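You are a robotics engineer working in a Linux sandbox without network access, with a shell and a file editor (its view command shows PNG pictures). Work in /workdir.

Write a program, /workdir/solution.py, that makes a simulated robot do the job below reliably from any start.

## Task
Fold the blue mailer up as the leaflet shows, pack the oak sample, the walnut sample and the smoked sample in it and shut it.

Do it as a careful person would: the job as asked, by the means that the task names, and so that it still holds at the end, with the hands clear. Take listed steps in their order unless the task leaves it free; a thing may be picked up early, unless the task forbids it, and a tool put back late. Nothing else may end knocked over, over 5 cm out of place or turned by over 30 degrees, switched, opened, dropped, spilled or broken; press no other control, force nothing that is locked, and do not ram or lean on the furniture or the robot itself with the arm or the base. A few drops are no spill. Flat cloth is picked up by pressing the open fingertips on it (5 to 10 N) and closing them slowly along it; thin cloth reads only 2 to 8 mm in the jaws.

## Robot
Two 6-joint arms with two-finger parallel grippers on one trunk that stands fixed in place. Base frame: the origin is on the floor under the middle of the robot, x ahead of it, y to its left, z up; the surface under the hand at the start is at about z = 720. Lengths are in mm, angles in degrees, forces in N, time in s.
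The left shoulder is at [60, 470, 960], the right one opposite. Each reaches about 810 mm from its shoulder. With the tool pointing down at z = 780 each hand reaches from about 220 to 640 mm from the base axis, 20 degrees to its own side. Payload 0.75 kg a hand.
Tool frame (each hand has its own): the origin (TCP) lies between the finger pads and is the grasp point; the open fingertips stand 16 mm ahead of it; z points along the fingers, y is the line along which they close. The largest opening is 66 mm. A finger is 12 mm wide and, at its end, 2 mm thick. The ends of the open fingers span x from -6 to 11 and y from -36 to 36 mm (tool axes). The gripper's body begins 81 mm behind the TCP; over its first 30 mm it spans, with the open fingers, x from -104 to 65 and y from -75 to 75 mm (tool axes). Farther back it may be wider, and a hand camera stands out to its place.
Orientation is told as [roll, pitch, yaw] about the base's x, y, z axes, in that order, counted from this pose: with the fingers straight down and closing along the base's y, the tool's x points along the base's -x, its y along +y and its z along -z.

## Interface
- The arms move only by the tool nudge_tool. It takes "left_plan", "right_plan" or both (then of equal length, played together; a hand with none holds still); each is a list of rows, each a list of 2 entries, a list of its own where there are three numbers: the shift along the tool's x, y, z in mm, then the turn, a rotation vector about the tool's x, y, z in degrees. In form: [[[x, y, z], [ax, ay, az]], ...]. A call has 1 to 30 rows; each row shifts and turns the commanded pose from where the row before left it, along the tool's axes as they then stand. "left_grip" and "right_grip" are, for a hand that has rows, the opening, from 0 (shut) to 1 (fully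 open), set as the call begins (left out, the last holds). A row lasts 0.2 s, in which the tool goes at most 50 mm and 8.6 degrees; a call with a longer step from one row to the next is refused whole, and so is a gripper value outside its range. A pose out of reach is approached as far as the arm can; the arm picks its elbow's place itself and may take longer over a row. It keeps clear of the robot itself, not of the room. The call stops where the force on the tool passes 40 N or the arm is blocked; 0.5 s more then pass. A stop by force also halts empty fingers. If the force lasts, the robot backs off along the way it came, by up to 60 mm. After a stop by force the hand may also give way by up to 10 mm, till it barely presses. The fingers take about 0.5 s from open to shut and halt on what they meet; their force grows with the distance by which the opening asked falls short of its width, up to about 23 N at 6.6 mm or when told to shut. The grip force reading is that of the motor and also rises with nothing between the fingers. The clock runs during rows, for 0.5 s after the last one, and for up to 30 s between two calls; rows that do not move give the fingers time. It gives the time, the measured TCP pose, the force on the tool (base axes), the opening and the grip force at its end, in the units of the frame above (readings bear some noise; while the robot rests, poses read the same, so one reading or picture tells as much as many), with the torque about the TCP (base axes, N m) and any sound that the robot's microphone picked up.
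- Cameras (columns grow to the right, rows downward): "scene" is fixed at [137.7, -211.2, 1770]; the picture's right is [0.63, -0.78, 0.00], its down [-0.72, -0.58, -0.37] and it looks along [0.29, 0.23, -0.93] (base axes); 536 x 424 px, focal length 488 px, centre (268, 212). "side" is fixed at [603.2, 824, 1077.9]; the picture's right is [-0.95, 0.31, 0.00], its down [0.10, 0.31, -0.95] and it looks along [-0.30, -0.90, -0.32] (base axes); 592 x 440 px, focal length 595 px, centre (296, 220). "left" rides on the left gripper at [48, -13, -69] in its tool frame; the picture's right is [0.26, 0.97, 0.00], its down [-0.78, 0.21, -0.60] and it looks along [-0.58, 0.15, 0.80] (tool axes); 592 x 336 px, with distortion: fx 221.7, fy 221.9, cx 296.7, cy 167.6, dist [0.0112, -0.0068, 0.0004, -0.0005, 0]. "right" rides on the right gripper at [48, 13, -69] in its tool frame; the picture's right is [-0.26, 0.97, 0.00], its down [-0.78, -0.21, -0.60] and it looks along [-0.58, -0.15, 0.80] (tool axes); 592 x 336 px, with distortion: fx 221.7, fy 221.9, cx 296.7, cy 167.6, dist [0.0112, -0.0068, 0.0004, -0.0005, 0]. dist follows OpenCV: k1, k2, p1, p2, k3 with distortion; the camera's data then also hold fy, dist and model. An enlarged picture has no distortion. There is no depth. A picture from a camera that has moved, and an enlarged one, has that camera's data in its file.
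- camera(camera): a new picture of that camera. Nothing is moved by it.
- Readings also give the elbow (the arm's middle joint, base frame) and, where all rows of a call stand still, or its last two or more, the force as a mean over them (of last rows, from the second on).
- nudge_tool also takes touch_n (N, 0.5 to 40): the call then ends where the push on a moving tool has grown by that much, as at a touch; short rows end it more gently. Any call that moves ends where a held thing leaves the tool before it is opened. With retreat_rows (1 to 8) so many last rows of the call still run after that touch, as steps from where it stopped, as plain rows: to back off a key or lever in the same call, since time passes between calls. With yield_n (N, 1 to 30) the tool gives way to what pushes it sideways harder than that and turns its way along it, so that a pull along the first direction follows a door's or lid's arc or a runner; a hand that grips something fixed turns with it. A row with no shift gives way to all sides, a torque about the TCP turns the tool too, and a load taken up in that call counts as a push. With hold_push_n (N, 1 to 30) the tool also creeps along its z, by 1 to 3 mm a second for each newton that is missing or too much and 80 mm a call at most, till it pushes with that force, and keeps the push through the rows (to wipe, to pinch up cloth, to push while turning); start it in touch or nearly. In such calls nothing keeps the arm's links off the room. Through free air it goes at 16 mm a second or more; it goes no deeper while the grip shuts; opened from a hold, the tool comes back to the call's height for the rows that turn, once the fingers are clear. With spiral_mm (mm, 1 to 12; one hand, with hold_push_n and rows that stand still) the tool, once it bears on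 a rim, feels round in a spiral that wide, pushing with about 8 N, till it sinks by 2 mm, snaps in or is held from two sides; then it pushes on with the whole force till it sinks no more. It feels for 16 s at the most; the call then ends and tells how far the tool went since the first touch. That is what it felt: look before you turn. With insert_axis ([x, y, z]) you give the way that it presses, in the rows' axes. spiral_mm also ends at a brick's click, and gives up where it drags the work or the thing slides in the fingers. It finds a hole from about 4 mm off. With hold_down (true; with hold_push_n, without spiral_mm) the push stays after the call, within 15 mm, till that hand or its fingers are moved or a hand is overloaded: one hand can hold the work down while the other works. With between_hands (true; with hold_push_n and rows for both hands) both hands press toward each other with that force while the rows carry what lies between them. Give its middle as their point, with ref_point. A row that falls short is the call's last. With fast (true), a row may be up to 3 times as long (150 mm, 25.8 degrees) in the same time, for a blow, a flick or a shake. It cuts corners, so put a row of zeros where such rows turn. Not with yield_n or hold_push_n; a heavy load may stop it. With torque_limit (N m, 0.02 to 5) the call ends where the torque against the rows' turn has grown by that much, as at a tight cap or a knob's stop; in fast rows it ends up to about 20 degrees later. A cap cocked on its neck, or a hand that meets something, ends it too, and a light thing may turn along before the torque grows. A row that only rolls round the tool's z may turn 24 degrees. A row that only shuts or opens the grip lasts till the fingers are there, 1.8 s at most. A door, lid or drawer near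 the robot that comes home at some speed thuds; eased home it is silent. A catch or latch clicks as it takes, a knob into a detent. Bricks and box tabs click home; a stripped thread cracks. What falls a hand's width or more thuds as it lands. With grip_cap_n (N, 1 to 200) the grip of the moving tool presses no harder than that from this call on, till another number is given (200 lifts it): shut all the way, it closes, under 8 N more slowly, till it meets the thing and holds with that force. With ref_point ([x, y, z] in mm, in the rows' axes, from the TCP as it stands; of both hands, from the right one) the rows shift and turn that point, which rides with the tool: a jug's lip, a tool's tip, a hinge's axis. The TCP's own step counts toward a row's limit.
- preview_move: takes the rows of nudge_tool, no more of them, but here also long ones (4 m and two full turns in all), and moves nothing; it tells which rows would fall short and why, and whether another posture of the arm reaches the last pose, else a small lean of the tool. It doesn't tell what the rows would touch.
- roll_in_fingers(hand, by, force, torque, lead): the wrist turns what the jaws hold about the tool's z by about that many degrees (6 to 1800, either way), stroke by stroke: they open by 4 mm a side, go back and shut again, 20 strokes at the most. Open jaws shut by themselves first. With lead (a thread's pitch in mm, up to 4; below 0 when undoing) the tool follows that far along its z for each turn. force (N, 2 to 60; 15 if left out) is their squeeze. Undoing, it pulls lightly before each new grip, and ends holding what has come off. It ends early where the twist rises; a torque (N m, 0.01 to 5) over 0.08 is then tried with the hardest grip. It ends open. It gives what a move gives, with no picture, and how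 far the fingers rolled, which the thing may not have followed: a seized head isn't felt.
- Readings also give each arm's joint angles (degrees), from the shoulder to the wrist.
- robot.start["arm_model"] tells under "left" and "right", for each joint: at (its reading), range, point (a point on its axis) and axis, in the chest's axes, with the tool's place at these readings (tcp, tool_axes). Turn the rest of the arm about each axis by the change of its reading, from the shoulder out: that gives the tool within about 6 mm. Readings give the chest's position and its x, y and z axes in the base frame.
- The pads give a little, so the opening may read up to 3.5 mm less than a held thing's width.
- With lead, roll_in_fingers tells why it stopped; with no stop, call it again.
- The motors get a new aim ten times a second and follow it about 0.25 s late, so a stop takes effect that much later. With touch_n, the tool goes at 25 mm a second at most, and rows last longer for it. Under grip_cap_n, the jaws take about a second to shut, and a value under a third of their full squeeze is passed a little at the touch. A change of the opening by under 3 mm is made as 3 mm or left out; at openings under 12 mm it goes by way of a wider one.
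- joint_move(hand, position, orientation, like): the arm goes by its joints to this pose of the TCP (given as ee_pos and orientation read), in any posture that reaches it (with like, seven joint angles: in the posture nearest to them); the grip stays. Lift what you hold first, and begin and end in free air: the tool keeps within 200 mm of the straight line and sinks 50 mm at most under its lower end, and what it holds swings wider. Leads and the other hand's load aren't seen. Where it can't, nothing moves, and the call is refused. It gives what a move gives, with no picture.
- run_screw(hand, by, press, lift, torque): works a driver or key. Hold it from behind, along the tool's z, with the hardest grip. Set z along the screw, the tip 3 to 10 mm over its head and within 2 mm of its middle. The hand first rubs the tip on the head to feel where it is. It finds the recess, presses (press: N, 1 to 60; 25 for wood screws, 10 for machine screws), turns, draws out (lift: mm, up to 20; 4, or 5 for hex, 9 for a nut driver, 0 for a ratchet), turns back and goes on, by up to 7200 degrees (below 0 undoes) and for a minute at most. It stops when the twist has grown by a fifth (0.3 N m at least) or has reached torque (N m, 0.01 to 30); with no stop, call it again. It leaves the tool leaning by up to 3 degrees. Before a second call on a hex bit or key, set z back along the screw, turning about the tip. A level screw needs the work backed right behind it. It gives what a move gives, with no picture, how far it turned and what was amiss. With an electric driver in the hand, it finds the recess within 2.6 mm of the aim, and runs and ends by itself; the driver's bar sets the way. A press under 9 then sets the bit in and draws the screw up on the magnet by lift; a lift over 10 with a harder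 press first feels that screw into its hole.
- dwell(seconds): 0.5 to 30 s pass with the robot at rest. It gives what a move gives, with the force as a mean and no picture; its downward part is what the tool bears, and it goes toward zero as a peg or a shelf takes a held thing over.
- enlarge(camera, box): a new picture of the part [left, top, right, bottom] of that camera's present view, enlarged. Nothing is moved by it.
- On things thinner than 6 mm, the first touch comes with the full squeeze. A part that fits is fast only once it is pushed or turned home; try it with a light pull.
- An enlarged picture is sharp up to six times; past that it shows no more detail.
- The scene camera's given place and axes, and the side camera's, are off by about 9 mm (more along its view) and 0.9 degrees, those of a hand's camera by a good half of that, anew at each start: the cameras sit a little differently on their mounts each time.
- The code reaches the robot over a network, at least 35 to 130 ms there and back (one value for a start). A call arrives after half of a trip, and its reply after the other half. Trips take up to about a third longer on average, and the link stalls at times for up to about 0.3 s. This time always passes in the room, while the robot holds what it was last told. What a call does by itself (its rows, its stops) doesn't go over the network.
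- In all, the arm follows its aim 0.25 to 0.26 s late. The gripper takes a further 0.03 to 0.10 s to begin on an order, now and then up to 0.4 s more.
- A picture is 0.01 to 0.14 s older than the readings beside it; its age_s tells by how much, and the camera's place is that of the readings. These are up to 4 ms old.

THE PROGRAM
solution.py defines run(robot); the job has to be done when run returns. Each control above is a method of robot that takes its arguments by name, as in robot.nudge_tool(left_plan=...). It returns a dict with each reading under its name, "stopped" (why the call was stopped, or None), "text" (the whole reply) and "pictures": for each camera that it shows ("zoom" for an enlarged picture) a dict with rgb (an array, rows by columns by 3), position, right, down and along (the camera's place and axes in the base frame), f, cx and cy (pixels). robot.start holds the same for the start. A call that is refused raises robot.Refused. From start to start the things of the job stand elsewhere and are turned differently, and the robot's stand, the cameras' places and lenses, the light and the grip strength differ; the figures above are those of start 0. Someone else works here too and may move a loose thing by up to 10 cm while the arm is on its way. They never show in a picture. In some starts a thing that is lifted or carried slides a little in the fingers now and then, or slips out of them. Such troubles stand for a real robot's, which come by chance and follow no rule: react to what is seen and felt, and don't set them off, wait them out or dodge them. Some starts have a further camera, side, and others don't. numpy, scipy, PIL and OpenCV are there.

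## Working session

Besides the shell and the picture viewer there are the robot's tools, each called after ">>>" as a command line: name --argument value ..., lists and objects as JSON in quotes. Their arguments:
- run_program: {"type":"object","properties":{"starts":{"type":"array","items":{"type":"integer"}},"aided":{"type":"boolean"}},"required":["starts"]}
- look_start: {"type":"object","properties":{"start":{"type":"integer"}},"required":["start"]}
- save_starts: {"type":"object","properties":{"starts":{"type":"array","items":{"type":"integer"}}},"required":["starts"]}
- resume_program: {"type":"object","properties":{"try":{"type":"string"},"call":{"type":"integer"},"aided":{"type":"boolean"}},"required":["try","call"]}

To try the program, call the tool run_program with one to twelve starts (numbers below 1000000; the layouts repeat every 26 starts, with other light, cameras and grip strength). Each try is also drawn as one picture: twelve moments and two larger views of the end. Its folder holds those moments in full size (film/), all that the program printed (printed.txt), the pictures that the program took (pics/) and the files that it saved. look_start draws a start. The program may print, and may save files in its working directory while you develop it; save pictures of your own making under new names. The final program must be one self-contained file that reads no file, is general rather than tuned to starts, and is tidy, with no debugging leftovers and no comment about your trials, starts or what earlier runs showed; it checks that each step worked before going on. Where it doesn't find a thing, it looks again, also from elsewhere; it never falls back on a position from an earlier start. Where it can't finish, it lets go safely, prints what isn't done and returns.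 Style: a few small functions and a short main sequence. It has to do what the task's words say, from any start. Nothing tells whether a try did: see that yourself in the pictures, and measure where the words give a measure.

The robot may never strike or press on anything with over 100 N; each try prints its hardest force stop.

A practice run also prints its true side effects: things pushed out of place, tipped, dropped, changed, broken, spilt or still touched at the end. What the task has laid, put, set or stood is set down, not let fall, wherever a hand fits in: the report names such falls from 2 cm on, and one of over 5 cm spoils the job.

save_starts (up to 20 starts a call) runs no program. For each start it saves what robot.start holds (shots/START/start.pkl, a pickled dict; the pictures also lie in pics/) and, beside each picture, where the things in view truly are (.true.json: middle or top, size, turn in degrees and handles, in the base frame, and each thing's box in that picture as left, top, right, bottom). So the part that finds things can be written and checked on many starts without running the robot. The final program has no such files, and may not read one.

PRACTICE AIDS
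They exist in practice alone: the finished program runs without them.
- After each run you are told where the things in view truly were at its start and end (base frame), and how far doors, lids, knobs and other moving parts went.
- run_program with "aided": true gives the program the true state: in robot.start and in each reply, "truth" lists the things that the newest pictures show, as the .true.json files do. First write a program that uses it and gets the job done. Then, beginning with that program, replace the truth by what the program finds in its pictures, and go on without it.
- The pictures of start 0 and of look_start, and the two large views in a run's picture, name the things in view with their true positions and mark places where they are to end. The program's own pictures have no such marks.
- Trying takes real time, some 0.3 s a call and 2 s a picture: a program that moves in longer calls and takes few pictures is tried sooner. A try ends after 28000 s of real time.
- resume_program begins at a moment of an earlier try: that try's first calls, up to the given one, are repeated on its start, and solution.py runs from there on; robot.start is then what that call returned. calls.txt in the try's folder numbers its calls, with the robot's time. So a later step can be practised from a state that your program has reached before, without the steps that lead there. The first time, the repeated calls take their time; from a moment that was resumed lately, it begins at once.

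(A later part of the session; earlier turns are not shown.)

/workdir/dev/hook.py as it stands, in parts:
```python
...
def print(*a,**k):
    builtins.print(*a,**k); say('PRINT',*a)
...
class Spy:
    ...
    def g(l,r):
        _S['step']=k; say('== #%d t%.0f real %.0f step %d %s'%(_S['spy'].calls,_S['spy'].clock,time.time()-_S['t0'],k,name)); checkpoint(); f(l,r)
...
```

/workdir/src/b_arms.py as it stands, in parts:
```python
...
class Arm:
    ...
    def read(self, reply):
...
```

```bash
cd /workdir && cat src/g_samples.py; grep -n -B6 -A8 'not in the fingers' runs/068_start63/log.txt | cut -c1-220
```

```text
# ---------------------------------------------------------------- handling the samples

SURVEYS = [aimed((270, -60, 240), 15, -90, -90), aimed((140, 0, 220), 15, 180, -175), aimed((420, 0, 240), 15)]
BERTHS = [(-25, 1), (25, 1), (0, 2)]                    # in the box: how far to the right, and in which layer
CARRYING = 100                                          # the fingertips' height on the way


def survey(hands, woods):
    """Look over the table till the named samples are seen. Gives their tops and the views."""
    eyes, views = hands[0].eyes, []
    for viewpoint in SURVEYS:
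        both_fly(hands, viewpoint)
        views += [eyes.view(camera) for camera in ("scene", *HANDS)]
        tops = find_samples(views, woods)
        if len(tops) == len(woods):
            both_fly(hands, HOME)
            return tops, views
    raise Trouble(f"the {' and the '.join(wood for wood in woods if wood not in tops)} sample cannot be seen")


def grasp(tilt=18, roll=0):
    """The fingertips' pose on a sample, from its top: across it, with the hand leaning away from its camera."""
    return pose((-2, 0, 4.5 + 20 * sin(abs(roll)) - SAMPLE[2]), turn((roll, 0, 0))) @ aimed((0, 0, 0), tilt, 180)


def within_reach(hand, tip):
    """Whether a hand can come down to a pose without meeting the mailer or the robot's stand."""
    if not all(hand.arm.reaches(shift(tip, z=height)) for height in (0, CARRYING)):
        return False
    body = carry(tip, np.vstack([fill(hull)[::5] for hull in hand_hulls(OPENING)[2:]]))
    card = np.vstack([fill(corners)[::3] for corners in hand.eyes.mailer.corners()])
    return body[:, 0].min() > BEAM[:, 0].max() + 12 and cKDTree(card).query(body)[0].min() > 16


def choose_grasp(hands, top, slants=((18, 0),)):
    """A hand, the sample's top as that hand is to take it, and the grasp; or None if it is out of reach.

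    The hand rather leans toward the robot than toward what stands round the work.
    """
    ways = sorted((top, top @ flat_pose(0, 0, 180, 0)), key=lambda way: -way[:2, 0] @ way[:2, 3])
    for slant in slants:
        for hand in sorted(hands, key=lambda hand: HANDS[hand.name] * top[1, 3]):
            for way in ways:
                if HANDS[hand.name] * top[1, 3] < 60 and within_reach(hand, way @ grasp(*slant)):
                    return hand, way, grasp(*slant)
    return None


ANY_SLANT = [(tilt, roll) for roll in (0, 7, -7, 13, -13) for tilt in (18, 30, 5, 42)]


def check_hold(hand):
    if not 33 < hand.arm.width < 44:
        raise Trouble("the sample is not in the fingers")


def pick(hand, top, grip):
    """Look at a sample from close by, take it and lift it."""
    rig, name = hand.rig, hand.name
    rig.travel({name: shift(top @ grip, z=CARRYING)}, {name: OPENING})
    rig.move({name: shift(top @ grip, z=60)})
    seen = measure_sample(hand.eyes.view(name), top, 25)
    if seen is None or abs(wrap(yaw_of(seen) - yaw_of(top), 180)) > 15:
        raise Trouble("the sample is no longer where it was")
    tip = flat_pose(*seen[:2, 3], yaw_of(top) + wrap(yaw_of(seen) - yaw_of(top), 180), top[2, 3]) @ grip
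    rig.move({name: shift(tip, z=22)})
    hand.settle()
    rig.move({name: tip}, 6)
    hand.grip(0, 5)
    check_hold(hand)
    rig.move({name: shift(tip, z=CARRYING)}, 15)
    check_hold(hand)


def set_down(hand, tip):
    """Lower the sample from the carrying height till it rests, and let it go."""
    rig, name = hand.rig, hand.name
    over = pose((*tip[:2, 3], TABLE + CARRYING), tip[:3, :3])
    rig.move({name: over}, 25)
    check_hold(hand)
    rig.move({name: shift(tip, z=20)}, 12)
    hand.settle()
    check_hold(hand)
    rig.move({name: shift(tip, z=-1.5)}, 4)
    hand.grip(SAMPLE[1] + 7)
    rig.move({name: over}, 12)


def kept_free(place, grid):
    """For each point of a grid, how far it lies outside the room that the blank takes on its way and at work."""
    step, room = grid[0, 1, 0] - grid[0, 0, 0], []
    for start, end, margin in ((place, NEAR, 20), (NEAR, FAR, 40)):
        free = np.ones(grid.shape[:2], np.uint8)
        for share in np.linspace(0, 1, 12):
            for corners in Mailer(between(start, end, share)).corners():
                cv2.fillPoly(free, [np.round((corners - grid[0, 0])[:, :2] / step).astype(np.int32)], 0)
        room.append(ndimage.distance_transform_edt(free) * step - margin)
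    return np.min(room, axis=0)


class Ground:
    """A map of the table that tells where a sample is in the way and where one can be set aside."""

    def __init__(self, views, place):
        self.grid = level_grid((430, 0, TABLE), 600, 2.5)
        self.bare, self.free = bare_room(views, self.grid), kept_free(place, self.grid)

    def least(self, values, points):
        columns, rows = ((points - self.grid[0, 0])[:, :2] / 2.5).round().astype(int).clip(0, len(self.grid) - 1).T
        return values[rows, columns].min()

    def in_the_way(self, top, margin=0):
        return self.least(self.free, carry(top, block((-42, 0, 42), (-20, 20), (0,)))) < margin

    def spot(self, hand, top, grip):
        """The nearest bare place out of the way where this hand can put the sample and take it again."""
        side = -HANDS[hand.name]
        spots = [flat_pose(x, side * y, side * yaw, top[2, 3]) for x in range(290, 561, 15)
                 for y in range(160, 441, 15) for yaw in (0, 25, -25, 50)]
        fingers = block((-42, -20, 0, 20, 42), (-20, 0, 20), (0,)), block((-10, 10), (-38, 38), (0,))
        for spot in sorted(spots, key=lambda spot: gap(spot, top)[0] + abs(spot[1, 3]) + abs(yaw_of(spot))):
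            if (not self.in_the_way(spot, 8) and self.least(self.bare, carry(spot, np.vstack(fingers))) > 14
                    and within_reach(hand, spot @ grip) and within_reach(hand, spot @ grasp())):
                return spot
        raise Trouble("there is no room to set a sample aside")


def set_aside(hand, top, grip, ground):
    spot = ground.spot(hand, top, grip)
    pick(hand, top, grip)
    hand.rig.travel({hand.name: shift(spot @ grip, z=CARRYING)})
    set_down(hand, spot @ grip)
    hand.home()


def shift_sample(hands, wood, top, ground):
    choice = choose_grasp(hands, top, ANY_SLANT)
    if choice is None:
        raise Trouble(f"the {wood} sample is out of reach")
    choice[0].attempt(set_aside, *choice[1:], ground)


def clear_the_bench(left, right):
    """Set aside the samples that lie where the blank is to be worked."""
    for _ in range(8):
        left.look()
        tops, views = survey((left, right), list(WOODS))
        ground = Ground(views, left.eyes.mailer.place)
        in_the_way = [wood for wood, top in tops.items() if ground.in_the_way(top)]
        if not in_the_way:
            return
        shift_sample((left, right), in_the_way[0], tops[in_the_way[0]], ground)
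    raise Trouble("the samples stay in the way")


def berth(hand, wood):
    """Where a sample's top is to be in the box."""
    across, layer = BERTHS[list(WOODS).index(wood)]
    return hand.eyes.mailer.place @ flat_pose(across, 2.5, 90, CARD + layer * SAMPLE[2])


def stow(hand, top, grip, wood):
    """Carry a sample into the box."""
    pick(hand, top, grip)
    hand.rig.travel({hand.name: hand.eyes.mailer.place @ flat_pose(290 * HANDS[hand.name], -10, 90, CARRYING + 12)
                     @ grip})
    check_hold(hand)
    set_down(hand, berth(hand, wood) @ grip)


def is_packed(hand, wood):
    """Whether the hand, over the box, sees the sample in its place there."""
    hand.grip(OPENING, 2)
    seen = measure_sample(hand.eyes.view(hand.name), berth(hand, wood), 12)
    hand.go(shift(hand.at(), x=260 - hand.at()[0, 3]), 30)
    return seen is not None and abs(wrap(yaw_of(seen) - yaw_of(berth(hand, wood)), 180)) < 12


def pack(left, right, wood):
    for _ in range(6):
        tops, views = survey((left, right), list(WOODS)[list(WOODS).index(wood):])
        choice = choose_grasp((left, right), tops[wood])
        if choice is None:
            shift_sample((left, right), wood, tops[wood], Ground(views, BENCH))
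            continue
        hand, top, grip = choice
        hand.look()
        if hand.attempt(stow, top, grip, wood) and is_packed(hand, wood):
            return
    raise Trouble(f"the {wood} sample does not get into the box")

125-== #590 t1307 real 723 step 9 packing the smoked sample
126-#595 samples 0.9s smoked(532,-265,-98) T oak(389,42,178) walnut(390,-12,-2) smoked(527,-267,-99)
127-#599 t1325 look ok E(386,15,-90.4) front=90 back=89 lfe=90 lbe=90 lw=2 lo=90 lt=88 li=92 rfe=90 rbe=90 ro=90 rt=88 ri=92 | 525/612 0.3s
128-           T(383,14,-90.0 tilt 0) lbe=89 lfe=89 liw=98 low=90 lwt=81 row=90 rwt=82
129-#599 t1325 right stow smoked
130-#603 measure [ 534.  -247.5  736.   -99. ] guess [ 532.5 -265.   736.   -97.5] T[533.0, -243.0, 728.0, -99.0]
131:PRINT stow: the sample is not in the fingers
132-#623 samples 1.0s smoked(552,-170,-98) T oak(389,42,178) walnut(390,-12,-2) smoked(551,-173,-100)
133-#627 t1379 look ok E(386,16,-90.4) front=90 back=90 lfe=90 lbe=90 lw=2 lo=90 lt=88 li=92 rfe=90 rbe=90 ro=90 rt=88 ri=92 | 530/613 0.4s
134-           T(383,14,-90.0 tilt 0) lbe=89 lfe=89 liw=98 low=90 lwt=81 rfe=89 row=90 rwt=82
135-#627 t1379 right stow smoked
136-#631 measure [ 552.5 -172.5  736.   -99. ] guess [ 552.5 -170.   736.    82.5] T[551.0, -173.0, 728.0, -100.0]
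137-#655 measure [391.3  15.8 755.  178.5] guess [388.3  15.8 755.   -0.4] T[390.0, 14.0, 747.0, 178.0]
138-== #656 t1438 real 778 step 10 bending the tuck flap and the wings
139-#659 t1443 look ok E(386,16,-90.4) front=90 back=90 lfe=90 lbe=90 lw=2 lo=90 lt=88 li=92 rfe=90 rbe=90 ro=90 rt=88 ri=92 | 530/618 0.3s
```

```bash
cd /workdir && for s in 63 65 73 74; do echo "--- $s"; grep -B3 -A1 'not in the fingers' runs/068_start$s/log.txt | cut -c1-160; done; sed -n '600,616p' runs/068_start63/calls.txt | cut -c1-250; head -c 1500 dev/hook.py
```

```text
--- 63
           T(383,14,-90.0 tilt 0) lbe=89 lfe=89 liw=98 low=90 lwt=81 row=90 rwt=82
#599 t1325 right stow smoked
#603 measure [ 534.  -247.5  736.   -99. ] guess [ 532.5 -265.   736.   -97.5] T[533.0, -243.0, 728.0, -99.0]
PRINT stow: the sample is not in the fingers
#623 samples 1.0s smoked(552,-170,-98) T oak(389,42,178) walnut(390,-12,-2) smoked(551,-173,-100)
--- 65
           T(383,4,-91.0 tilt 0) lbe=89 lfe=90 liw=98 low=90 lwt=81 rfe=90 riw=100 rlw=4 row=90 rwt=79
#529 t1227 left stow oak
#532 measure [388.5 400.  736.  160.5] guess [390.  397.5 736.  157.5] T[397.0, 394.0, 728.0, 160.0]
PRINT stow: the sample is not in the fingers
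#551 samples 1.1s smoked(530,-265,0) oak(418,448,150) walnut(560,305,0) T oak(424,442,149) walnut(563,301,3) smoked(525,-271,-1)
--- 73
           T(382,10,-91.0 tilt 0) lbe=89 lfe=90 liw=97 low=90 lwt=82 rfe=89 riw=95 row=90 rwt=84
#598 t1324 left stow walnut
#602 measure [ 516.5  265.   736.  -132. ] guess [ 517.5  265.   736.  -135. ] T[518.0, 244.0, 728.0, -132.0]
PRINT stow: the sample is not in the fingers
#619 samples 1.0s smoked(395,-325,158) walnut(508,168,-128) T oak(388,31,178) walnut(512,170,-132) smoked(403,-323,155)
--- 74
           T(378,1,-90.0 tilt 0) lbe=90 lfe=90 liw=99 low=90 lwt=80 rfe=90 riw=99 rlw=4 row=90 rwt=81
#493 t1145 left stow oak
#496 measure [ 441.5  326.5  736.  -148.5] guess [430. 315. 736.  30.] T[445.0, 334.0, 728.0, -149.0]
PRINT stow: the sample is not in the fingers
#515 samples 1.0s oak(492,382,-150) walnut(592,310,-53) smoked(525,-268,105) T oak(491,383,-149) walnut(591,309,-53) smoked(515,-269,107)
600 1332.6 s nudge_tool
601 1335.2 s nudge_tool
602 1336.2 s nudge_tool
603 1336.3 s camera
604 1337.5 s nudge_tool
605 1338.3 s nudge_tool
606 1339.1 s nudge_tool
607 1340.0 s nudge_tool
608 1340.8 s nudge_tool
609 1341.6 s nudge_tool
610 1343.0 s nudge_tool
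611 1345.2 s nudge_tool
612 1346.0 s nudge_tool
613 1347.0 s nudge_tool
614 1348.5 s nudge_tool
615 1349.5 s nudge_tool
616 1351.7 s nudge_tool

# ---- dev hooks
import pickle, os, time, traceback, builtins, gzip
from PIL import Image as _Image
_out=open('log.txt','w'); _all=open('all.txt','w'); _n=[0]; _S={}
def say(*a):
    with np.printoptions(precision=1,suppress=True,linewidth=200): builtins.print(*a,file=_out,flush=True)
def print(*a,**k):
    builtins.print(*a,**k); say('PRINT',*a)
def _short(n): return ''.join(w[0] for w in n.split()) if ' ' in n else n
class Spy:
    def __init__(s,r): s._r=r; s.start=r.start; s.Refused=r.Refused; s.truth={}; s.when={}; s.calls=0; s.clock=0; s.fmax=0; s.note(r.start)
    def note(s,r):
        s.clock=r.get('clock',s.clock)
        if r.get('pictures') and r.get('truth') is not None:
            for t in r['truth']: s.truth[t['name']]=t; s.when[t['name']]=s.clock
    def __getattr__(s,k):
        def f(**kw):
            r=getattr(s._r,k)(**kw); s.calls+=1; s.note(r)
            if k not in('camera','enlarge') and 'eyes' in _S:
                fs=[f for f in traceback.extract_stack()[:-1] if f.name not in('send','take','move','travel','go','fly','sweep','press','grip','settle','_wait2','wait')]
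                e=_S['eyes']; P=inverse(e.mailer.place); o='#%d t%.0f %s:%d'%(s.calls,s.clock,fs[-1].name,fs[-1].lineno)
                for n,a in e.rig.arms.items():
                    a.read(r); t=(P@a.tip())[:3,3]; g=(P@a.aim())[:3,3]
                    o+=' | %s%s at%s err%s push%s F%s w%.1f'%(n[0].upper(),'*' if n+'_plan' in kw else ' ',t.round(0).astype(int).tolist(),(t-g).ro
```

```bash
cd /workdir; cat src/d_vision.py
```

```text
# ---------------------------------------------------------------- pictures

BEAM = block((0, 182), (-560, 560), (820, 880))         # the robot's own stand


def hand_hulls(width):
    """Convex parts of a hand, from its fingertips: the two fingers first."""
    fingers = [np.vstack([block((-6, 6), (0, 2), (0,)), block((-24, 25), (0, 27), (-50,)),
                          block((-30, 32), (3, 32), (-62, -97))]) * (1, side, 1) + (0, side * width / 2, 0)
               for side in (-1, 1)]
    return fingers + [block((-27, 27), (-75, 75), (-97, -122)), block((-30, 25), (-25, 25), (-122, -200)),
                      block((-108, -30), (-24, 24), (-105, -165)), block((27, 63), (-25, 25), (-72, -115))]


def arm_hulls(arm):
    """Convex parts of a whole arm in the base frame."""
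    points = arm.chain(arm.joints + arm.offset)[1]
    links = [np.vstack([points[a] + block(*[(-size, size)] * 3), points[b] + block(*[(-size, size)] * 3)])
             for a, b, size in ((1, 2, 70), (2, 3, 40), (3, 4, 32))]
    return [carry(arm.tip(), hull) for hull in hand_hulls(arm.width)] + links


def fill(hull):
    """Points all through a convex part."""
    shares = np.linspace(0, 1, 12)[:, None, None, None]
    return (hull[:, None] * shares + hull * (1 - shares)).reshape(-1, 3)


def level_grid(middle, half, step):
    """A square of points on a level plane: rows along y, columns along x."""
    steps = np.arange(-half, half + step / 2, step)
    return np.dstack(np.meshgrid(middle[0] + steps, middle[1] + steps, middle[2]))


def blue_evidence(blue, seen):
    """1 where it is much bluer than the table, -1 where it is not, and 0 where nothing is seen."""
    table = np.percentile(blue[seen], 30) if seen.any() else 0
    return (np.clip((blue - table - 30) / 12, -1, 1) * seen).astype(np.float32)


class View:
    """A picture without distortion, with the true place of its camera and a mask of what the robot hides."""

    def __init__(self, picture, camera, hulls=(), margin=4):
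        self.focal = np.array([picture["f"], picture.get("fy", picture["f"])])
        self.centre = np.array([picture["cx"], picture["cy"]]) - 0.5
        self.camera = camera
        rgb = picture["rgb"]
        if "dist" in picture:
            matrix = np.array([[self.focal[0], 0, self.centre[0]], [0, self.focal[1], self.centre[1]], [0, 0, 1]])
            rgb = cv2.undistort(rgb, matrix, np.array(picture["dist"]))
        self.rgb = rgb.astype(np.float32)
        self.blue = 300 * (self.rgb[..., 2] - self.rgb[..., 0]) / (self.rgb[..., 2] + self.rgb[..., 0] + 40)
        self.hidden = np.ones(self.blue.shape, np.uint8)
        self.hidden[1:-1, 1:-1] = 0
        for hull in hulls:
            self.hide(hull)
        self.hidden = cv2.dilate(self.hidden, np.ones((2 * margin + 1,) * 2, np.uint8))
        self.card = blue_evidence(self.blue, self.hidden == 0)

    def hide(self, hull):
        points = fill(hull)
        points = points[carry(inverse(self.camera), points)[:, 2] > 8]
        if len(points) > 2:
            cv2.fillConvexPoly(self.hidden, cv2.convexHull(self.pixels(points).astype(np.int32)), 1)

    def pixels(self, points, camera=None):
        local = carry(inverse(self.camera if camera is None else camera), points)
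        return self.centre + self.focal * local[..., :2] / np.maximum(local[..., 2:], 1)

    def sample(self, image, pixels, outside=0):
        pixels = pixels.astype(np.float32)
        return cv2.remap(image, pixels[..., 0], pixels[..., 1], cv2.INTER_LINEAR, borderValue=(outside,) * 4)

    def at(self, image, grid):
        """An image's values at a grid of points in the room, and which of these are seen."""
        pixels = self.pixels(grid)
        return self.sample(image, pixels), self.sample(self.hidden, pixels, 1) == 0


def finger_corners(view, arm):
    """The pixels of the open fingertips' inner corners on the camera's side, seen against the blue card."""
    blue = cv2.GaussianBlur(view.rgb[..., 2], (0, 0), 1)
    corners = []
    for side in (-1, 1):
        column, row = view.pixels(carry(arm.tip(), (6, side * arm.width / 2, 0))).astype(int)
        left, top = max(column - 75, 0), max(row - 75, 0)
        patch = blue[top:row + 75, left:column + 75].astype(np.uint8)
        labels, _ = ndimage.label(patch < cv2.threshold(patch, 0, 255, cv2.THRESH_OTSU)[0])
        rows, columns = np.nonzero(labels == np.bincount(labels.ravel(), minlength=2)[1:].argmax() + 1)
        lead = -0.6 * side * columns - 0.8 * rows
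        foremost = lead > lead.max() - 0.7
        corners.append((left + columns[foremost].mean(), top + rows[foremost].mean()))
    return np.array(corners)


# ---------------------------------------------------------------- seeing the mailer

class Edges:
    """Points of the panels' outlines that a view should show, matched to the edges of the blue in it."""

    def __init__(self, view, mailer, reach, names=PANELS):
        self.view, eye, frames = view, view.camera[:3, 3], mailer.frames()
        self.flat = {name: RIMS[name][0] + (0, 0, CARD * (carry(inverse(frames[name]), eye)[2] > CARD / 2))
                     for name in names}
        points = self.points(frames)
        normals = np.vstack([RIMS[name][1] @ frames[name][:3, :3].T for name in names])
        along = np.vstack([np.cross(RIMS[name][1], (0, 0, 1)) @ frames[name][:3, :3].T for name in names])
        pixels = view.pixels(points)
        way = view.pixels(points + along) - pixels
        self.normals = way[:, ::-1] * (1, -1) / (np.linalg.norm(way, axis=1, keepdims=True) + 1e-9)
        self.normals *= np.sign(((view.pixels(points + normals) - pixels) * self.normals).sum(axis=1, keepdims=True))
        depth = carry(inverse(view.camera), points)[:, 2]
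        self.scale = np.maximum(depth, 20) / view.focal[0]
        outward = (self.normals @ view.camera[:3, :2].T) * np.maximum(2 * self.scale, 4)[:, None]
        facing = (normals * (eye - points)).sum(axis=1) / np.linalg.norm(eye - points, axis=1)
        brown = np.concatenate([RIMS[name][2] for name in names]) & (CARD * facing > np.maximum(self.scale, 1))
        self.shown = ((depth > 25) & (np.linalg.norm(way, axis=1) * self.scale > 0.3)
                      & (view.sample(view.hidden, pixels[None], 1)[0] == 0)
                      & (mailer.covers(eye, points - 0.3 * normals) > 1 - 2.5 / np.maximum(depth, 25))
                      & (brown | np.isinf(mailer.covers(eye, points + outward))))
        offsets, strength = self.search(pixels, reach / self.scale)
        self.found = self.shown & (strength > 7)
        self.targets = pixels + offsets[:, None] * self.normals

    def points(self, frames):
        return np.vstack([carry(frames[name], flat) for name, flat in self.flat.items()])

    def search(self, pixels, reach):
        """Along each normal, how far off the blue falls most steeply, and how steeply."""
        reach = np.clip(reach, 2, 60)[:, None]
        steps = np.arange(-reach.max() - 4, reach.max() + 4, 0.5)
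        lines = pixels[:, None] + steps[:, None] * self.normals[:, None]
        fall = -2 * ndimage.gaussian_filter1d(self.view.sample(self.view.blue, lines), 2.5, axis=1, order=1)
        fall *= self.view.sample(self.view.hidden, lines, 1) == 0
        peaks = (fall > np.roll(fall, 1, axis=1)) & (fall >= np.roll(fall, -1, axis=1)) & (np.abs(steps) <= reach)
        best = (peaks * fall * np.exp(-0.5 * (steps / reach) ** 2)).argmax(axis=1).clip(1, len(steps) - 2)
        before, peak, after = (fall[np.arange(len(best)), best + step] for step in (-1, 0, 1))
        fine = np.clip((before - after) / (2 * (before - 2 * peak + after) - 1e-6), -1, 1)
        real = (before > 0) & (after > 0) & peaks[np.arange(len(best)), best]
        return steps[best] + 0.5 * fine, np.where(real, 2 * peak, 0)

    def misses(self, frames, camera=None, drift=(0, 0)):
        """How far, in mm, each matched point lies from its edge, if the picture has drifted by so many mm."""
        offsets = self.view.pixels(self.points(frames)[self.found], camera) - self.targets[self.found]
        return ((offsets * self.scale[self.found, None] + drift) * self.normals[self.found]).sum(axis=1)

    def tally(self, frames, within=2.0):
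        """How many points lie on an edge, and how many should."""
        return np.array([np.exp(-(self.misses(frames) / within) ** 4).sum(), self.shown.sum()])


def robust(misses, scale):
    return misses / (scale + np.abs(misses) / 2)


def shifted(matrix, change, pivot):
    """A pose shifted by change[:3] and turned about the pivot by change[3:]."""
    return pose(change[:3]) @ hinge(pivot, change[3:], 1) @ matrix


def locate_camera(view, mailer, pivot, slack):
    """Move a view's camera till it sees the mailer's outline where the picture has it. Tells how well it does."""
    first, change, frames = view.camera, np.zeros(6), mailer.frames()
    prior = np.repeat(slack, 3)
    for reach in np.geomspace(3 * slack[0], 2, 7):
        edges = Edges(view, mailer, reach)
        change = least_squares(lambda x: np.r_[robust(edges.misses(frames, shifted(first, x, pivot)), reach / 4),
                                               x / prior], change, max_nfev=8).x
        view.camera = shifted(first, change, pivot)
    matched, shown = Edges(view, mailer, 3).tally(frames)
    return matched / shown if matched > 40 else 0.0


def search_mailer(view, guess, distance, swing, step=4.0):
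    """The place, within a distance and a swing of the guess, where the mailer best covers the blue in a view."""
    eye, middle, half = view.camera[:3, 3], guess.place[:3, 3] + (0, 0, CARD), 80
    grid = level_grid(middle, step * (distance // step + half), step)
    evidence, best = blue_evidence(*view.at(cv2.GaussianBlur(view.blue, (0, 0), 0.7), grid)), (-np.inf,)
    for yaw in yaw_of(guess.place) + np.arange(-swing, swing + 1, 3):
        shape = np.zeros((2 * half + 1,) * 2, np.float32)
        for corners in Mailer(flat_pose(*middle[:2], yaw), guess.folds).corners():
            cast = eye + (corners - eye) * (eye[2] - middle[2]) / (eye[2] - corners[:, 2:])
            cv2.fillPoly(shape, [np.round((cast - middle)[:, :2] / step + half).astype(np.int32)], 1)
        _, score, _, (column, row) = cv2.minMaxLoc(cv2.matchTemplate(evidence, shape, cv2.TM_CCORR))
        best = max(best, (score, *grid[row + half, column + half, :2], yaw))
    return Mailer(flat_pose(*best[1:]), guess.folds)


def refine(views, guess, names, reach, locked=()):
    """Fit the mailer's place and the named panels' creases to the views, whose cameras drift till they agree."""
    creases = [name for name in names if name != "floor" and name not in locked]
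    start = np.r_[guess.place[:2, 3], yaw_of(guess.place), [guess.folds[name] for name in creases],
                  np.zeros(2 * len(views))]
    slack = np.r_[15, 15, 4, [3] * len(creases), [1.0] * 2 * len(views)]

    def mailer(x):
        return Mailer(flat_pose(*x[:3]), guess.folds | dict(zip(creases, x[3:])))

    def misses(x, edges, scale):
        frames, drifts = mailer(x).frames(), x[3 + len(creases):].reshape(-1, 2)
        return np.concatenate([0.5 * robust(own.misses(frames, drift=drift), scale)
                               for own, drift in zip(edges, drifts)] + [(x - start) / slack])

    best = start
    for near in np.geomspace(reach, 3, int(np.log(reach / 3) / 0.45) + 2):
        edges = [Edges(view, mailer(best), near, names) for view in views]
        best = least_squares(misses, best, max_nfev=5, x_scale=slack, args=(edges, near / 4)).x
    for view, drift in zip(views, best[3 + len(creases):].reshape(-1, 2)):
        view.camera = view.camera @ pose((*-drift, 0))
    return mailer(best)


def tally(views, mailer, names=PANELS, within=2.5):
    """How many points of the named panels' outlines lie on an edge in the views, and how many should."""
    return sum(Edges(view, mailer, 1.5 * within, names).tally(mailer.frames(), within) for view in views)


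def overlap(view, mailer):
    """How much blue the mailer covers in a view, less what it covers that is not blue, in square mm."""
    shape = np.zeros(view.card.shape, np.uint8)
    for corners in mailer.corners():
        cv2.fillPoly(shape, [view.pixels(corners).round().astype(np.int32)], 1)
    return view.card[shape > 0].sum() * (gap(view.camera, mailer.place)[0] / view.focal[0]) ** 2


def support(views, mailer, names=PANELS, within=2.5):
    return tally(views, mailer, names, within) @ (1, -0.4) + sum(overlap(view, mailer) for view in views) / 100


def scan_crease(views, mailer, name, panels, low, high):
    """Fold a crease to the angle between low and high at which the given panels best meet the edges in the views."""
    _, pivot, way, _ = PANELS[name]
    radius = max(((PANELS[panel][3] - pivot[:2]) @ way[:2]).max() for panel in panels)
    angles = np.arange(low, min(high, 93) if name == "lid" else high, np.degrees(3.5 / max(radius, 50)))
    return mailer.bent({name: max(angles, key=lambda angle: support(views, mailer.bent({name: angle}), panels, 3)
                                  - 0.02 * abs(angle - mailer.folds[name]))})


def fit_mailer(views, guesses, loose, locked, distance):
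    """The views, made to agree, and the mailer that they show. loose gives, for some creases, a span of angles."""
    fits = []
    for start in chain(guesses, (search_mailer(views[0], guess, distance, distance / 4) for guess in guesses)):
        own = [copy(view) for view in views]
        mailer = refine(own, start, hanging_on("floor", loose), 10, locked)
        for name in (name for name in PANELS if name in loose):
            mailer = scan_crease(own, mailer, name, hanging_on(name, loose), *loose[name])
        fits.append((own, refine(own, mailer, list(PANELS), 7, locked)))
        matched, shown = tally(*fits[-1])
        if matched > 0.85 * shown:
            break
    return max(fits, key=lambda fit: support(*fit))


# ---------------------------------------------------------------- seeing the samples

# Each wood against the table: brightness, red over green and green over blue as logarithms, and their spread.
WOODS = {"oak": ((0.37, 0.07, 0.25), (0.13, 0.1, 0.18)),
         "walnut": ((-0.15, 0.32, 0.22), (0.2, 0.07, 0.09)),
         "smoked": ((-0.25, 0.12, 0.09), (0.2, 0.045, 0.05))}
SAMPLE = np.array([84.0, 40.0, 16.0])
LABEL = (19.5, 36, 23)                                  # its middle along the sample, its length and its width


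def edge_field(view, grid):
    """At each point of a level grid, the way of the edge that is seen there, as a vector at twice its angle."""
    rgb, seen = view.at(cv2.GaussianBlur(view.rgb, (0, 0), 0.6), grid)
    step = grid[0, 1, 0] - grid[0, 0, 0]
    shades = cv2.GaussianBlur(np.log(rgb + 20), (0, 0), max(0.6, 1.2 / step))
    down, right = np.gradient(shades, axis=(0, 1)) / np.float32(max(step, 1.5) ** 0.5 * step ** 0.5)
    field = np.dstack([(right ** 2 - down ** 2).mean(axis=2), (2 * right * down).mean(axis=2)])
    return field * (seen / ((right ** 2 + down ** 2).mean(axis=2) + 0.012 ** 2))[..., None], seen


def sample_pattern(yaw, step):
    """The edge field of a sample's top with its label, which counts for half as much."""
    half = int(52 / step)
    x, y, _ = (level_grid((0, 0, 0), half * step, step) @ turn((0, 0, yaw))).transpose(2, 0, 1)
    pattern = np.zeros(x.shape)
    for middle, length, width, weight in ((0, *SAMPLE[:2], 1), (*LABEL, 0.5)):
        along, aside = np.abs(x - middle) - length / 2, np.abs(y) - width / 2
        pattern += weight * (np.clip(1 - np.abs(along) / step, 0, 1) * (aside < -2) * 1.5
                             - np.clip(1 - np.abs(aside) / step, 0, 1) * (along < -2))
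    return (pattern[..., None] * heading(2 * yaw)[:2] / np.abs(pattern).sum()).astype(np.float32)


def match_samples(view, middle, half, step, yaws):
    """Poses of sample tops on a level square, each with how well it fits (1 at most), the best first."""
    grid = level_grid(middle, half + int(52 / step) * step, step)
    field = edge_field(view, grid)[0].astype(np.float32)
    scores = np.array([cv2.matchTemplate(field, sample_pattern(yaw, step), cv2.TM_CCORR) for yaw in yaws])
    best, rim = scores.max(axis=0), int(52 / step)
    peaks = np.argwhere((best == ndimage.maximum_filter(best, int(50 / step))) & (best > 0.3))
    return sorted(((best[row, column], flat_pose(*grid[row + rim, column + rim, :2],
                                                 yaws[scores[:, row, column].argmax()], middle[2]))
                   for row, column in peaks), key=lambda peak: -peak[0])


def wood_costs(view, top):
    """How unlike each wood a sample's top looks, against what lies round it."""
    wood, around = (np.log(np.median(view.at(view.rgb, carry(top, points)[None])[0][0], axis=0) + 5) for points in (
        block(range(-34, -5, 4), range(-12, 13, 4), (0,)), block(range(-60, 61, 6), (-36, 36), (0,))))
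    red, green, blue = wood - around
    return np.array([0.5 * np.sum((((green, red - green, green - blue) - np.array(usual)) / spread) ** 2)
                     for usual, spread in WOODS.values()])


def find_samples(views, woods):
    """The tops of those of the named samples that the views show on the table."""
    matches = sorted(((score, top, view) for view in views for y in (-260, 260) for score, top in
                      match_samples(view, (430, y, TABLE + SAMPLE[2]), 260, 2.5, np.arange(0, 360, 7.5))
                      if score > 0.5), key=lambda match: -match[0])
    tops, costs = [], []
    for score, top, view in matches:
        cost = wood_costs(view, top)[[list(WOODS).index(wood) for wood in woods]] - 25 * (score - 0.5)
        if cost.min() < 5 and all(gap(top, other)[0] > 42 for other in tops):
            tops.append(top)
            costs.append(np.minimum(cost, 5))
    pairs = zip(*linear_sum_assignment(np.reshape(costs, (-1, len(woods)))))
    return {woods[column]: tops[row] for row, column in pairs if costs[row][column] < 5}


def measure_sample(view, top, distance):
    """The exact pose of a sample's top that lies within a distance of the given one, or None."""
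    matches = [match for score, match in match_samples(view, top[:3, 3], distance, 2.5, np.arange(0, 360, 7.5))
               if score > 0.5]
    if not matches:
        return None
    rough = min(matches, key=lambda match: gap(match, top)[0])
    fine = match_samples(view, rough[:3, 3], 5, 1.0, yaw_of(rough) + np.arange(-6, 6.1, 1.5))
    return fine[0][1] if fine else rough


def bare_room(views, grid):
    """For each point of a grid on the table, how far round it the views show the table to be bare."""
    bare = np.zeros(grid.shape[:2], bool)
    for view in views:
        field, seen = edge_field(view, grid)
        bare |= ndimage.binary_erosion(seen & (np.linalg.norm(field, axis=2) < 0.75), iterations=3)
    return ndimage.distance_transform_edt(bare) * (grid[0, 1, 0] - grid[0, 0, 0])
```

```bash
cd /workdir && cat src/e_eyes.py; sed -n '25,200p' dev/hook.py | cut -c1-260
```

```text
# ---------------------------------------------------------------- knowing where things are

class Eyes:
    """Calibrates the arms and cameras on the mailer, and keeps track of it."""

    def __init__(self, rig):
        self.rig = rig
        picture = rig.robot.start["pictures"]["scene"]
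        self.scene = View(picture, camera_pose(picture))
        self.mailer = Mailer(flat_pose(350, 0, -90))
        self.sightings = []
        self.locked = set()                             # creases that can no longer move

    def view(self, camera, box=None):
        picture = self.rig.picture(camera, box)
        arms = self.rig.arms
        hulls = [BEAM] + [hull for arm in arms.values() if arm.name != camera for hull in arm_hulls(arm)]
        if camera == "scene":
            return View(picture, self.scene.camera, hulls, margin=int(picture["f"] / 90))
        arm = arms[camera]
        return View(picture, arm.tip() @ inverse(TIP) @ arm.mount, hulls + arm_hulls(arm)[:2])

    def overview(self, mailers, margin):
        """The scene camera's view, enlarged round the given mailers and a margin."""
        corners = np.vstack([corners for mailer in mailers for corners in mailer.corners()])
        pixels = self.scene.pixels(corners[:, None] + block(*[(-margin, margin)] * 2, (0,))).reshape(-1, 2)
        box = np.clip([pixels.min(axis=0), pixels.max(axis=0)], 0, self.scene.blue.shape[::-1])
        return self.view("scene", box.ravel().round())

    def find_blank(self):
        """Search the whole table for the flat blank. Gives the view that shows it, or None."""
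        view = self.view("scene")
        rough = search_mailer(view, Mailer(flat_pose(350, 0, -90)), 360, 180)
        self.mailer = refine([view], rough, list(PANELS), 12, locked=PANELS)
        return view if locate_camera(copy(view), self.mailer, self.mailer.place[:3, 3], (6, 1.2)) > 0.6 else None

    def find_fingertips(self, name):
        """Measure where the open fingertips stand before the hand's camera."""
        arm = self.rig.arms[name]
        view = self.view(name, (166, 36, 426, 186))
        pixels = finger_corners(view, arm)
        corners = carry(TIP, [(6, side * arm.width / 2, 0) for side in (-1, 1)])
        centre = corners.mean(axis=0)

        def misses(change):
            seen = view.pixels(corners, shifted(arm.mount, change, centre))
            return np.r_[(seen - pixels).ravel(), change[:3] / 20, change[3:]]

        fit = least_squares(misses, np.zeros(6))
        if np.linalg.norm(fit.x[:3]) > 28 or np.abs(fit.fun).max() > 3:
            return False
        arm.mount = shifted(arm.mount, fit.x, centre)
        self.calibrate()
        return True

    def sight(self, name):
        """Note where a hand truly stands over the flat blank, for the calibration."""
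        arm, view, slack = self.rig.arms[name], self.view(name), (5, 2)
        if not any(sighting[0] == name for sighting in self.sightings):
            view.camera = self.mailer.place @ inverse(search_mailer(view, self.mailer, 80, 12).place) @ view.camera
            slack = (12, 4)
        if locate_camera(view, self.mailer, arm.tip()[:3, 3], slack) < 0.7:
            return False
        self.sightings.append((name, arm.joints.copy(), inverse(self.mailer.place) @ view.camera))
        self.calibrate()
        return True

    def calibrate(self):
        """Fit the joints' offsets and the blank's place to all sightings. Tells how far off the fingertips remain."""
        arms, place = self.rig.arms, self.mailer.place
        start = np.array([*place[:2, 3], yaw_of(place)])

        def misses(x):
            offsets = dict(zip(arms, x[3:].reshape(2, 6)))
            result = [(x[:3] - start) / (8, 8, 2), x[3:] / np.tile((1.5, 0.5, 0.5, 3, 3, 3), 2)]
            for name, joints, seen in self.sightings:
                model = arms[name].chain(joints + offsets[name])[0] @ TIP
                actual = flat_pose(*x[:3]) @ seen @ inverse(arms[name].mount) @ TIP
                result += [(actual[:3, 3] - model[:3, 3]) / 0.7, turn_vector(actual[:3, :3] @ model[:3, :3].T) / 0.5]
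            return np.concatenate(result)

        fit = least_squares(misses, np.r_[start, np.ravel([arm.offset for arm in arms.values()])], loss="soft_l1")
        self.mailer.place = flat_pose(*fit.x[:3])
        for arm, offset in zip(arms.values(), fit.x[3:].reshape(2, 6)):
            arm.offset = offset
        return 0.7 * np.linalg.norm(fit.fun[15:].reshape(-1, 6)[:, :3], axis=1)

    def follow(self, views, guesses, loose, distance):
        """Take the mailer to be as the views show it, if they show it and its first loose crease well."""
        views, mailer = fit_mailer(views, guesses, loose, self.locked, distance)
        matched, shown = tally(views, mailer)
        if matched < max(50, 0.6 * shown):
            return False
        for rank, name in enumerate(loose):
            matched, shown = tally(views, mailer, hanging_on(name, loose))
            if matched < (0.4 * shown - 3 if rank else max(6, 0.4 * shown)):
                return False
        self.mailer = mailer
        return True

    def lock(self, folds):
        self.mailer = self.mailer.bent(folds)
        self.locked |= set(folds)

                    o+=' | %s%s at%s err%s push%s F%s w%.1f'%(n[0].upper(),'*' if n+'_plan' in kw else ' ',t.round(0).astype(int).tolist(),(t-g).round(1).tolist(),(P[:3,:3]@a.push).round(0).astype(int).tolist(),(P[:3,:3]@a.force).round(0).astype(int).tolist(),
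                builtins.print(o.replace(', ',','),file=_all,flush=True)
            t=[l for l in r.get('text','').split('\n') if l and not l.startswith(('stops so far','left_','right_','chest','clock','left joints','right joints'))]
            if t and k not in('camera','enlarge'): say('   #%d'%s.calls,*[x[:160] for x in t])
            return r
        return f
    def folds(s): return {n[12:]:t['now'] for n,t in s.truth.items() if 'now' in t and n.startswith('blue mailer')}
def overlay(view,mailer=None,reach=4):
    im=view.rgb.astype(np.uint8).copy()
    cs,_=cv2.findContours(view.hidden,cv2.RETR_LIST,cv2.CHAIN_APPROX_NONE); cv2.drawContours(im,cs,-1,(255,0,255),1)
    if mailer is not None:
        e=Edges(view,mailer,reach); P=view.pixels(e.points(mailer.frames()))
        for p,sh,fo in zip(P,e.shown,e.found):
            if sh: cv2.circle(im,tuple(int(x) for x in p*16),14,(0,255,0) if fo else (255,0,0),-1,cv2.LINE_AA,4)
    return im
def keep(im,tag):
    _n[0]+=1; _Image.fromarray(im).save('v%03d_%s.jpg'%(_n[0],tag.replace(' ','_')),quality=90)
def snap(tag,half=170,cams=('side',),at=(0,0,50)):
    rig=_S['eyes'].rig; mailer=_S['eyes'].mailer
    for cam in cams:
        if cam in HANDS: keep(rig.picture(cam)['rgb'],tag); continue
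        if cam not in _S['start']['pictures']: cam='scene'
        p=_S['start']['pictures'][cam]
        v=View(p,camera_pose(p)); P=carry(mailer.place,at); q=v.pixels(P); H,W=p['rgb'].shape[:2]
        h=min(half*p['f']/np.linalg.norm(P-p['position']),H/2); w=h*W/H; x=np.clip(q[0],w,W-w); y=np.clip(q[1],h,H-h)
        keep(rig.picture(cam,[x-w,y-h,x+w,y+h])['rgb'],'%d_%s'%(rig.robot.calls,tag))
    say('#%d snap'%rig.robot.calls,tag,_truth())
def _truth():
    spy=_S['spy']; t=spy.truth.get('blue mailer')
    if not t: return ''
    return 'T(%.0f,%.0f,%.1f tilt %.0f) '%(*t['centre'][:2],t['yaw'],t['tilt'])+' '.join('%s=%.0f'%(_short(n[12:]),x['now']) for n,x in sorted(spy.truth.items()) if 'now' in x and n.startswith('blue mailer') and abs(x['now'])>2 and spy.clock-spy.when[n]<_S.get
def _pack(v): return dict(v.__dict__,rgb=v.rgb.astype(np.uint8),blue=None,card=None)
def _unpack(d):
    v=View.__new__(View); v.__dict__.update(d); v.rgb=v.rgb.astype(np.float32); v.blue=300*(v.rgb[...,2]-v.rgb[...,0])/(v.rgb[...,2]+v.rgb[...,0]+40); v.card=blue_evidence(v.blue,v.hidden==0); return v
def checkpoint(tag=''):
    e=_S['eyes']; spy=_S['spy']
    st=dict(arms={n:a.__dict__ for n,a in e.rig.arms.items()},eyes={k:v for k,v in e.__dict__.items() if k not in('rig','mailer','scene')},scene=_pack(e.scene),mailer=e.mailer.__dict__,calls=spy.calls,origin=_S['origin'],step=_S.get('step'))
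    pickle.dump(st,open('ck_%d.pkl'%spy.calls,'wb'))
_follow=Eyes.follow
def _follow2(self,views,guesses,loose,distance):
    guess=guesses[0]; spy=_S['spy']; t0=time.process_time(); ok=_follow(self,views,guesses,loose,distance); dt=time.process_time()-t0; vs,m=_S['fit']
    pickle.dump(dict(views=[_pack(v) for v in views],guess=guess.__dict__,before=guesses[-1].__dict__,loose=loose,distance=distance,fit=m.__dict__,locked=set(self.locked),truth={n:t for n,t in spy.truth.items() if spy.clock-spy.when[n]<9},ok=ok),open('look_%d.
    views=vs; ims=[overlay(v,m) for v in views[:3]]; h=340; keep(np.hstack([cv2.resize(i,(i.shape[1]*h//i.shape[0],h),interpolation=cv2.INTER_AREA) for i in ims]),'%d_look'%spy.calls)
    say('#%d t%.0f look %s E(%.0f,%.0f,%.1f)'%(spy.calls,spy.clock,'ok' if ok else 'FAIL',*m.place[:2,3],yaw_of(m.place)),' '.join('%s=%.0f'%(_short(n),a) for n,a in m.folds.items() if abs(a)>2),'| %d/%d %.1fs'%(*tally(views,m),dt),*['%s %d/%d'%(_short(n),*tal
    _S['age']=9 if loose else 1.5
    if spy.truth: say('          ',_truth())
    _S['age']=1.5
    if ok: checkpoint()
    return ok
Eyes.follow=_follow2
_fit=fit_mailer
def fit_mailer(*a,**k): _S['fit']=_fit(*a,**k); return _S['fit']
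_attempt=Hand.attempt
def _attempt2(self,action,*a):
    say('#%d t%.0f %s %s'%(_S['spy'].calls,_S['spy'].clock,self.name,action.__name__),*[x for x in a if isinstance(x,(int,str))]); return _attempt(self,action,*a)
Hand.attempt=_attempt2
_wait=Hand.wait
def _wait2(self,seconds=5):
    _wait(self,seconds); say('      hold err',(self.at()-self.mirrored(inverse(self.eyes.mailer.place)@self.arm.aim()))[:3,3],'F',self.arm.force)
    if SNAP: snap('hold')
Hand.wait=_wait2
_fs=find_samples
def find_samples(views,woods):
    spy=_S['spy']; t0=time.process_time(); r=_fs(views,woods)
    pickle.dump(dict(views=[_pack(v) for v in views],woods=woods,truth=spy.truth),open('survey_%d.pkl'%spy.calls,'wb'))
    say('#%d samples %.1fs'%(spy.calls,time.process_time()-t0),*['%s(%.0f,%.0f,%.0f)'%(w,*t[:2,3],yaw_of(t)) for w,t in r.items()],'T',*['%s(%.0f,%.0f,%.0f)'%(w,*spy.truth[w+' sample']['centre'][:2],spy.truth[w+' sample']['yaw']) for w in WOODS if w+' sample' 
_ms=measure_sample
def measure_sample(view,top,distance):
    spy=_S['spy']; r=_ms(view,top,distance); im=overlay(view)
    if r is not None: cv2.polylines(im,[view.pixels(carry(r,[(-42,-20,0),(42,-20,0),(42,20,0),(-42,20,0)])).astype(np.int32)],True,(0,255,0),1)
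    keep(im,'%d_sample'%spy.calls); pickle.dump(dict(view=_pack(view),top=top,distance=distance,truth=spy.truth),open('measure_%d.pkl'%spy.calls,'wb'))
    say('#%d measure'%spy.calls,None if r is None else np.r_[r[:3,3],yaw_of(r)],'guess',np.r_[top[:3,3],yaw_of(top)],*['T%s'%np.r_[t['centre'],t['yaw']].round(1).tolist() for n,t in spy.truth.items() if n.endswith('sample') and np.linalg.norm(t['centre']-top[:
_sight=Eyes.sight
def _sight2(self,name):
    ok=_sight(self,name); say('   #%d sight'%_S['spy'].calls,name,ok,*([self.calibrate(),self.rig.arms[name].offset] if not ok or sum(s[0]==name for s in self.sightings)==9 else [])) if not ok or sum(s[0]==name for s in self.sightings)==9 else 0; return ok
Eyes.sight=_sight2
_ff=Eyes.find_fingertips
def _ff2(self,name):
    m=self.rig.arms[name].mount; ok=_ff(self,name); say('   #%d tips'%_S['spy'].calls,name,ok,(self.rig.arms[name].mount-m)[:3,3]); return ok
Eyes.find_fingertips=_ff2
def _stepper(name,f,k):
    def g(l,r):
        _S['step']=k; say('== #%d t%.0f real %.0f step %d %s'%(_S['spy'].calls,_S['spy'].clock,time.time()-_S['t0'],k,name)); checkpoint(); f(l,r)
    return g
STEPS=[(n,_stepper(n,f,k)) for k,(n,f) in enumerate(STEPS)]
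SNAP=False; RESUME=None; FIRST=None; UPTO=None; NEXT=None
_run=run; _Eyes=Eyes
def run(robot):
    global Eyes,STEPS
    spy=_S['spy']=Spy(robot); _S['t0']=time.time(); first=0
    if RESUME:
        import glob
        d=glob.glob('/workdir/runs/%03d_start%s'%(RESUME[0],RESUME[2] if len(RESUME)>2 else '*'))[0]; st=pickle.load(open(d+'/ck_%d.pkl'%RESUME[1],'rb')); _S['origin']=st['origin']
        spy.start=pickle.load(open(glob.glob('/workdir/runs/*/start_%s.pkl'%st['origin'])[0],'rb')); spy.calls=st['calls']; first=st['step'] if NEXT is None else NEXT; _S['step']=st['step']
    else:
        _S['origin']='%d'%(time.time()*1000); pickle.dump(dict(robot.start),open('start_%s.pkl'%_S['origin'],'wb'))
    _S['start']=spy.start
    def make(rig):
        e=_S['eyes']=_Eyes(rig)
        if RESUME:
            for n,a in rig.arms.items(): a.__dict__.update(st['arms'][n])
            e.__dict__.update(st['eyes']); e.scene=_unpack(st['scene']); e.mailer=Mailer(st['mailer']['place'],st['mailer']['folds'])
        return e
    Eyes=make; STEPS=([('dev',FIRST)] if FIRST else [])+STEPS[first:UPTO]
    try: _run(spy)
    except Exception: say(traceback.format_exc()); raise
    say('== end #%d t%.0f real %.0f'%(spy.calls,spy.clock,time.time()-_S['t0']))
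```

```bash
cd /workdir && python3 - <<'E'
import glob,re,numpy as np
out=[]
for d in sorted(glob.glob('runs/0[5-6]*_start*')):
    try: L=open(d+'/log.txt').read().split('\n')
    except: continue
    for l in L:
        m=re.match(r'#(\d+) measure \[(.*?)\] guess \[(.*?)\](.*)',l)
        if m:
            a=np.array(m[2].split(),float); g=np.array(m[3].split(),float)
            if g[2]>737: out.append((d[5:],int(m[1]),round(a[0]-g[0]),round(a[1]-g[1])))
        if 'measure None' in l or 'no longer' in l or 'left the tool' in l and 'stow' in l: print(d[5:],l[:150])
v=np.array([o[2:] for o in out]); print(len(v)); print(np.unique(v[:,0],return_counts=True)); print(np.unique(v[:,1],return_counts=True))
print([o for o in out if abs(o[2])>5])
E
grep -l 'not in the fingers' runs/05*/log.txt | while read f; do echo $f; grep -B1 -A1 'not in the fingers' $f | cut -c1-200; done | head -60
```

```text
057_start41 #68 measure None guess [360.  197.5 736.   -7.5]
057_start41 PRINT set aside: the sample is no longer where it was
127
(array([-3, -2, -1,  0,  2,  3,  4,  6,  7]), array([ 3,  4,  6, 35, 41, 16, 16,  5,  1]))
(array([-6, -4, -3, -2, -1,  0,  1,  2,  3,  4]), array([ 1,  3,  5, 13, 12, 57,  2, 24,  7,  3]))
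[('053_start28', 594, 6, -1), ('057_start37', 640, 6, 4), ('057_start41', 610, 6, 1), ('059_start52', 642, 6, 4), ('068_start65', 648, 6, 0), ('068_start76', 634, 7, 2)]
runs/053_start32/log.txt
#511 measure [394.  394.  736.  154.5] guess [392.5 392.5 736.  157.5] T[397.0, 398.0, 728.0, 156.0]
PRINT stow: the sample is not in the fingers
#526 samples 1.1s oak(388,325,158) walnut(552,295,112) smoked(550,-222,0) T oak(391,331,161) walnut(555,302,113) smoked(558,-214,-1)
runs/053_start35/log.txt
#71 measure [489.  265.5 736.   55.5] guess [467.5 250.  736.   60. ] T[490.0, 268.0, 728.0, 55.0]
PRINT set aside: the sample is not in the fingers
#85 t194 look ok E(315,-33,-52.2) lbe=-2 | 515/554 0.6s
runs/057_start43/log.txt
#106 measure [ 504. -261.  736.  180.] guess [ 505. -265.  736.   -0.] T[508.0, -259.0, 728.0, 180.0]
PRINT set aside: the sample is not in the fingers
#122 t263 look ok E(375,-7,-119.4) lbe=3 rw=-2 | 644/664 0.6s
runs/059_start53/log.txt
#564 measure [525.  226.  736.   79.5] guess [520.  222.5 736.   75. ] T[530.0, 222.0, 728.0, 79.0]
PRINT stow: the sample is not in the fingers
#585 samples 1.1s walnut(555,248,82) smoked(578,-422,98) T oak(387,30,1) walnut(556,243,80) smoked(570,-425,93)
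runs/059_start57/log.txt
#71 measure [ 421.   247.5  736.  -127.5] guess [422.5 245.  736.   52.5] T[417.0, 249.0, 728.0, -126.0]
PRINT set aside: the sample is not in the fingers
#83 t199 look ok E(320,-88,-113.7)  | 596/620 0.5s
```

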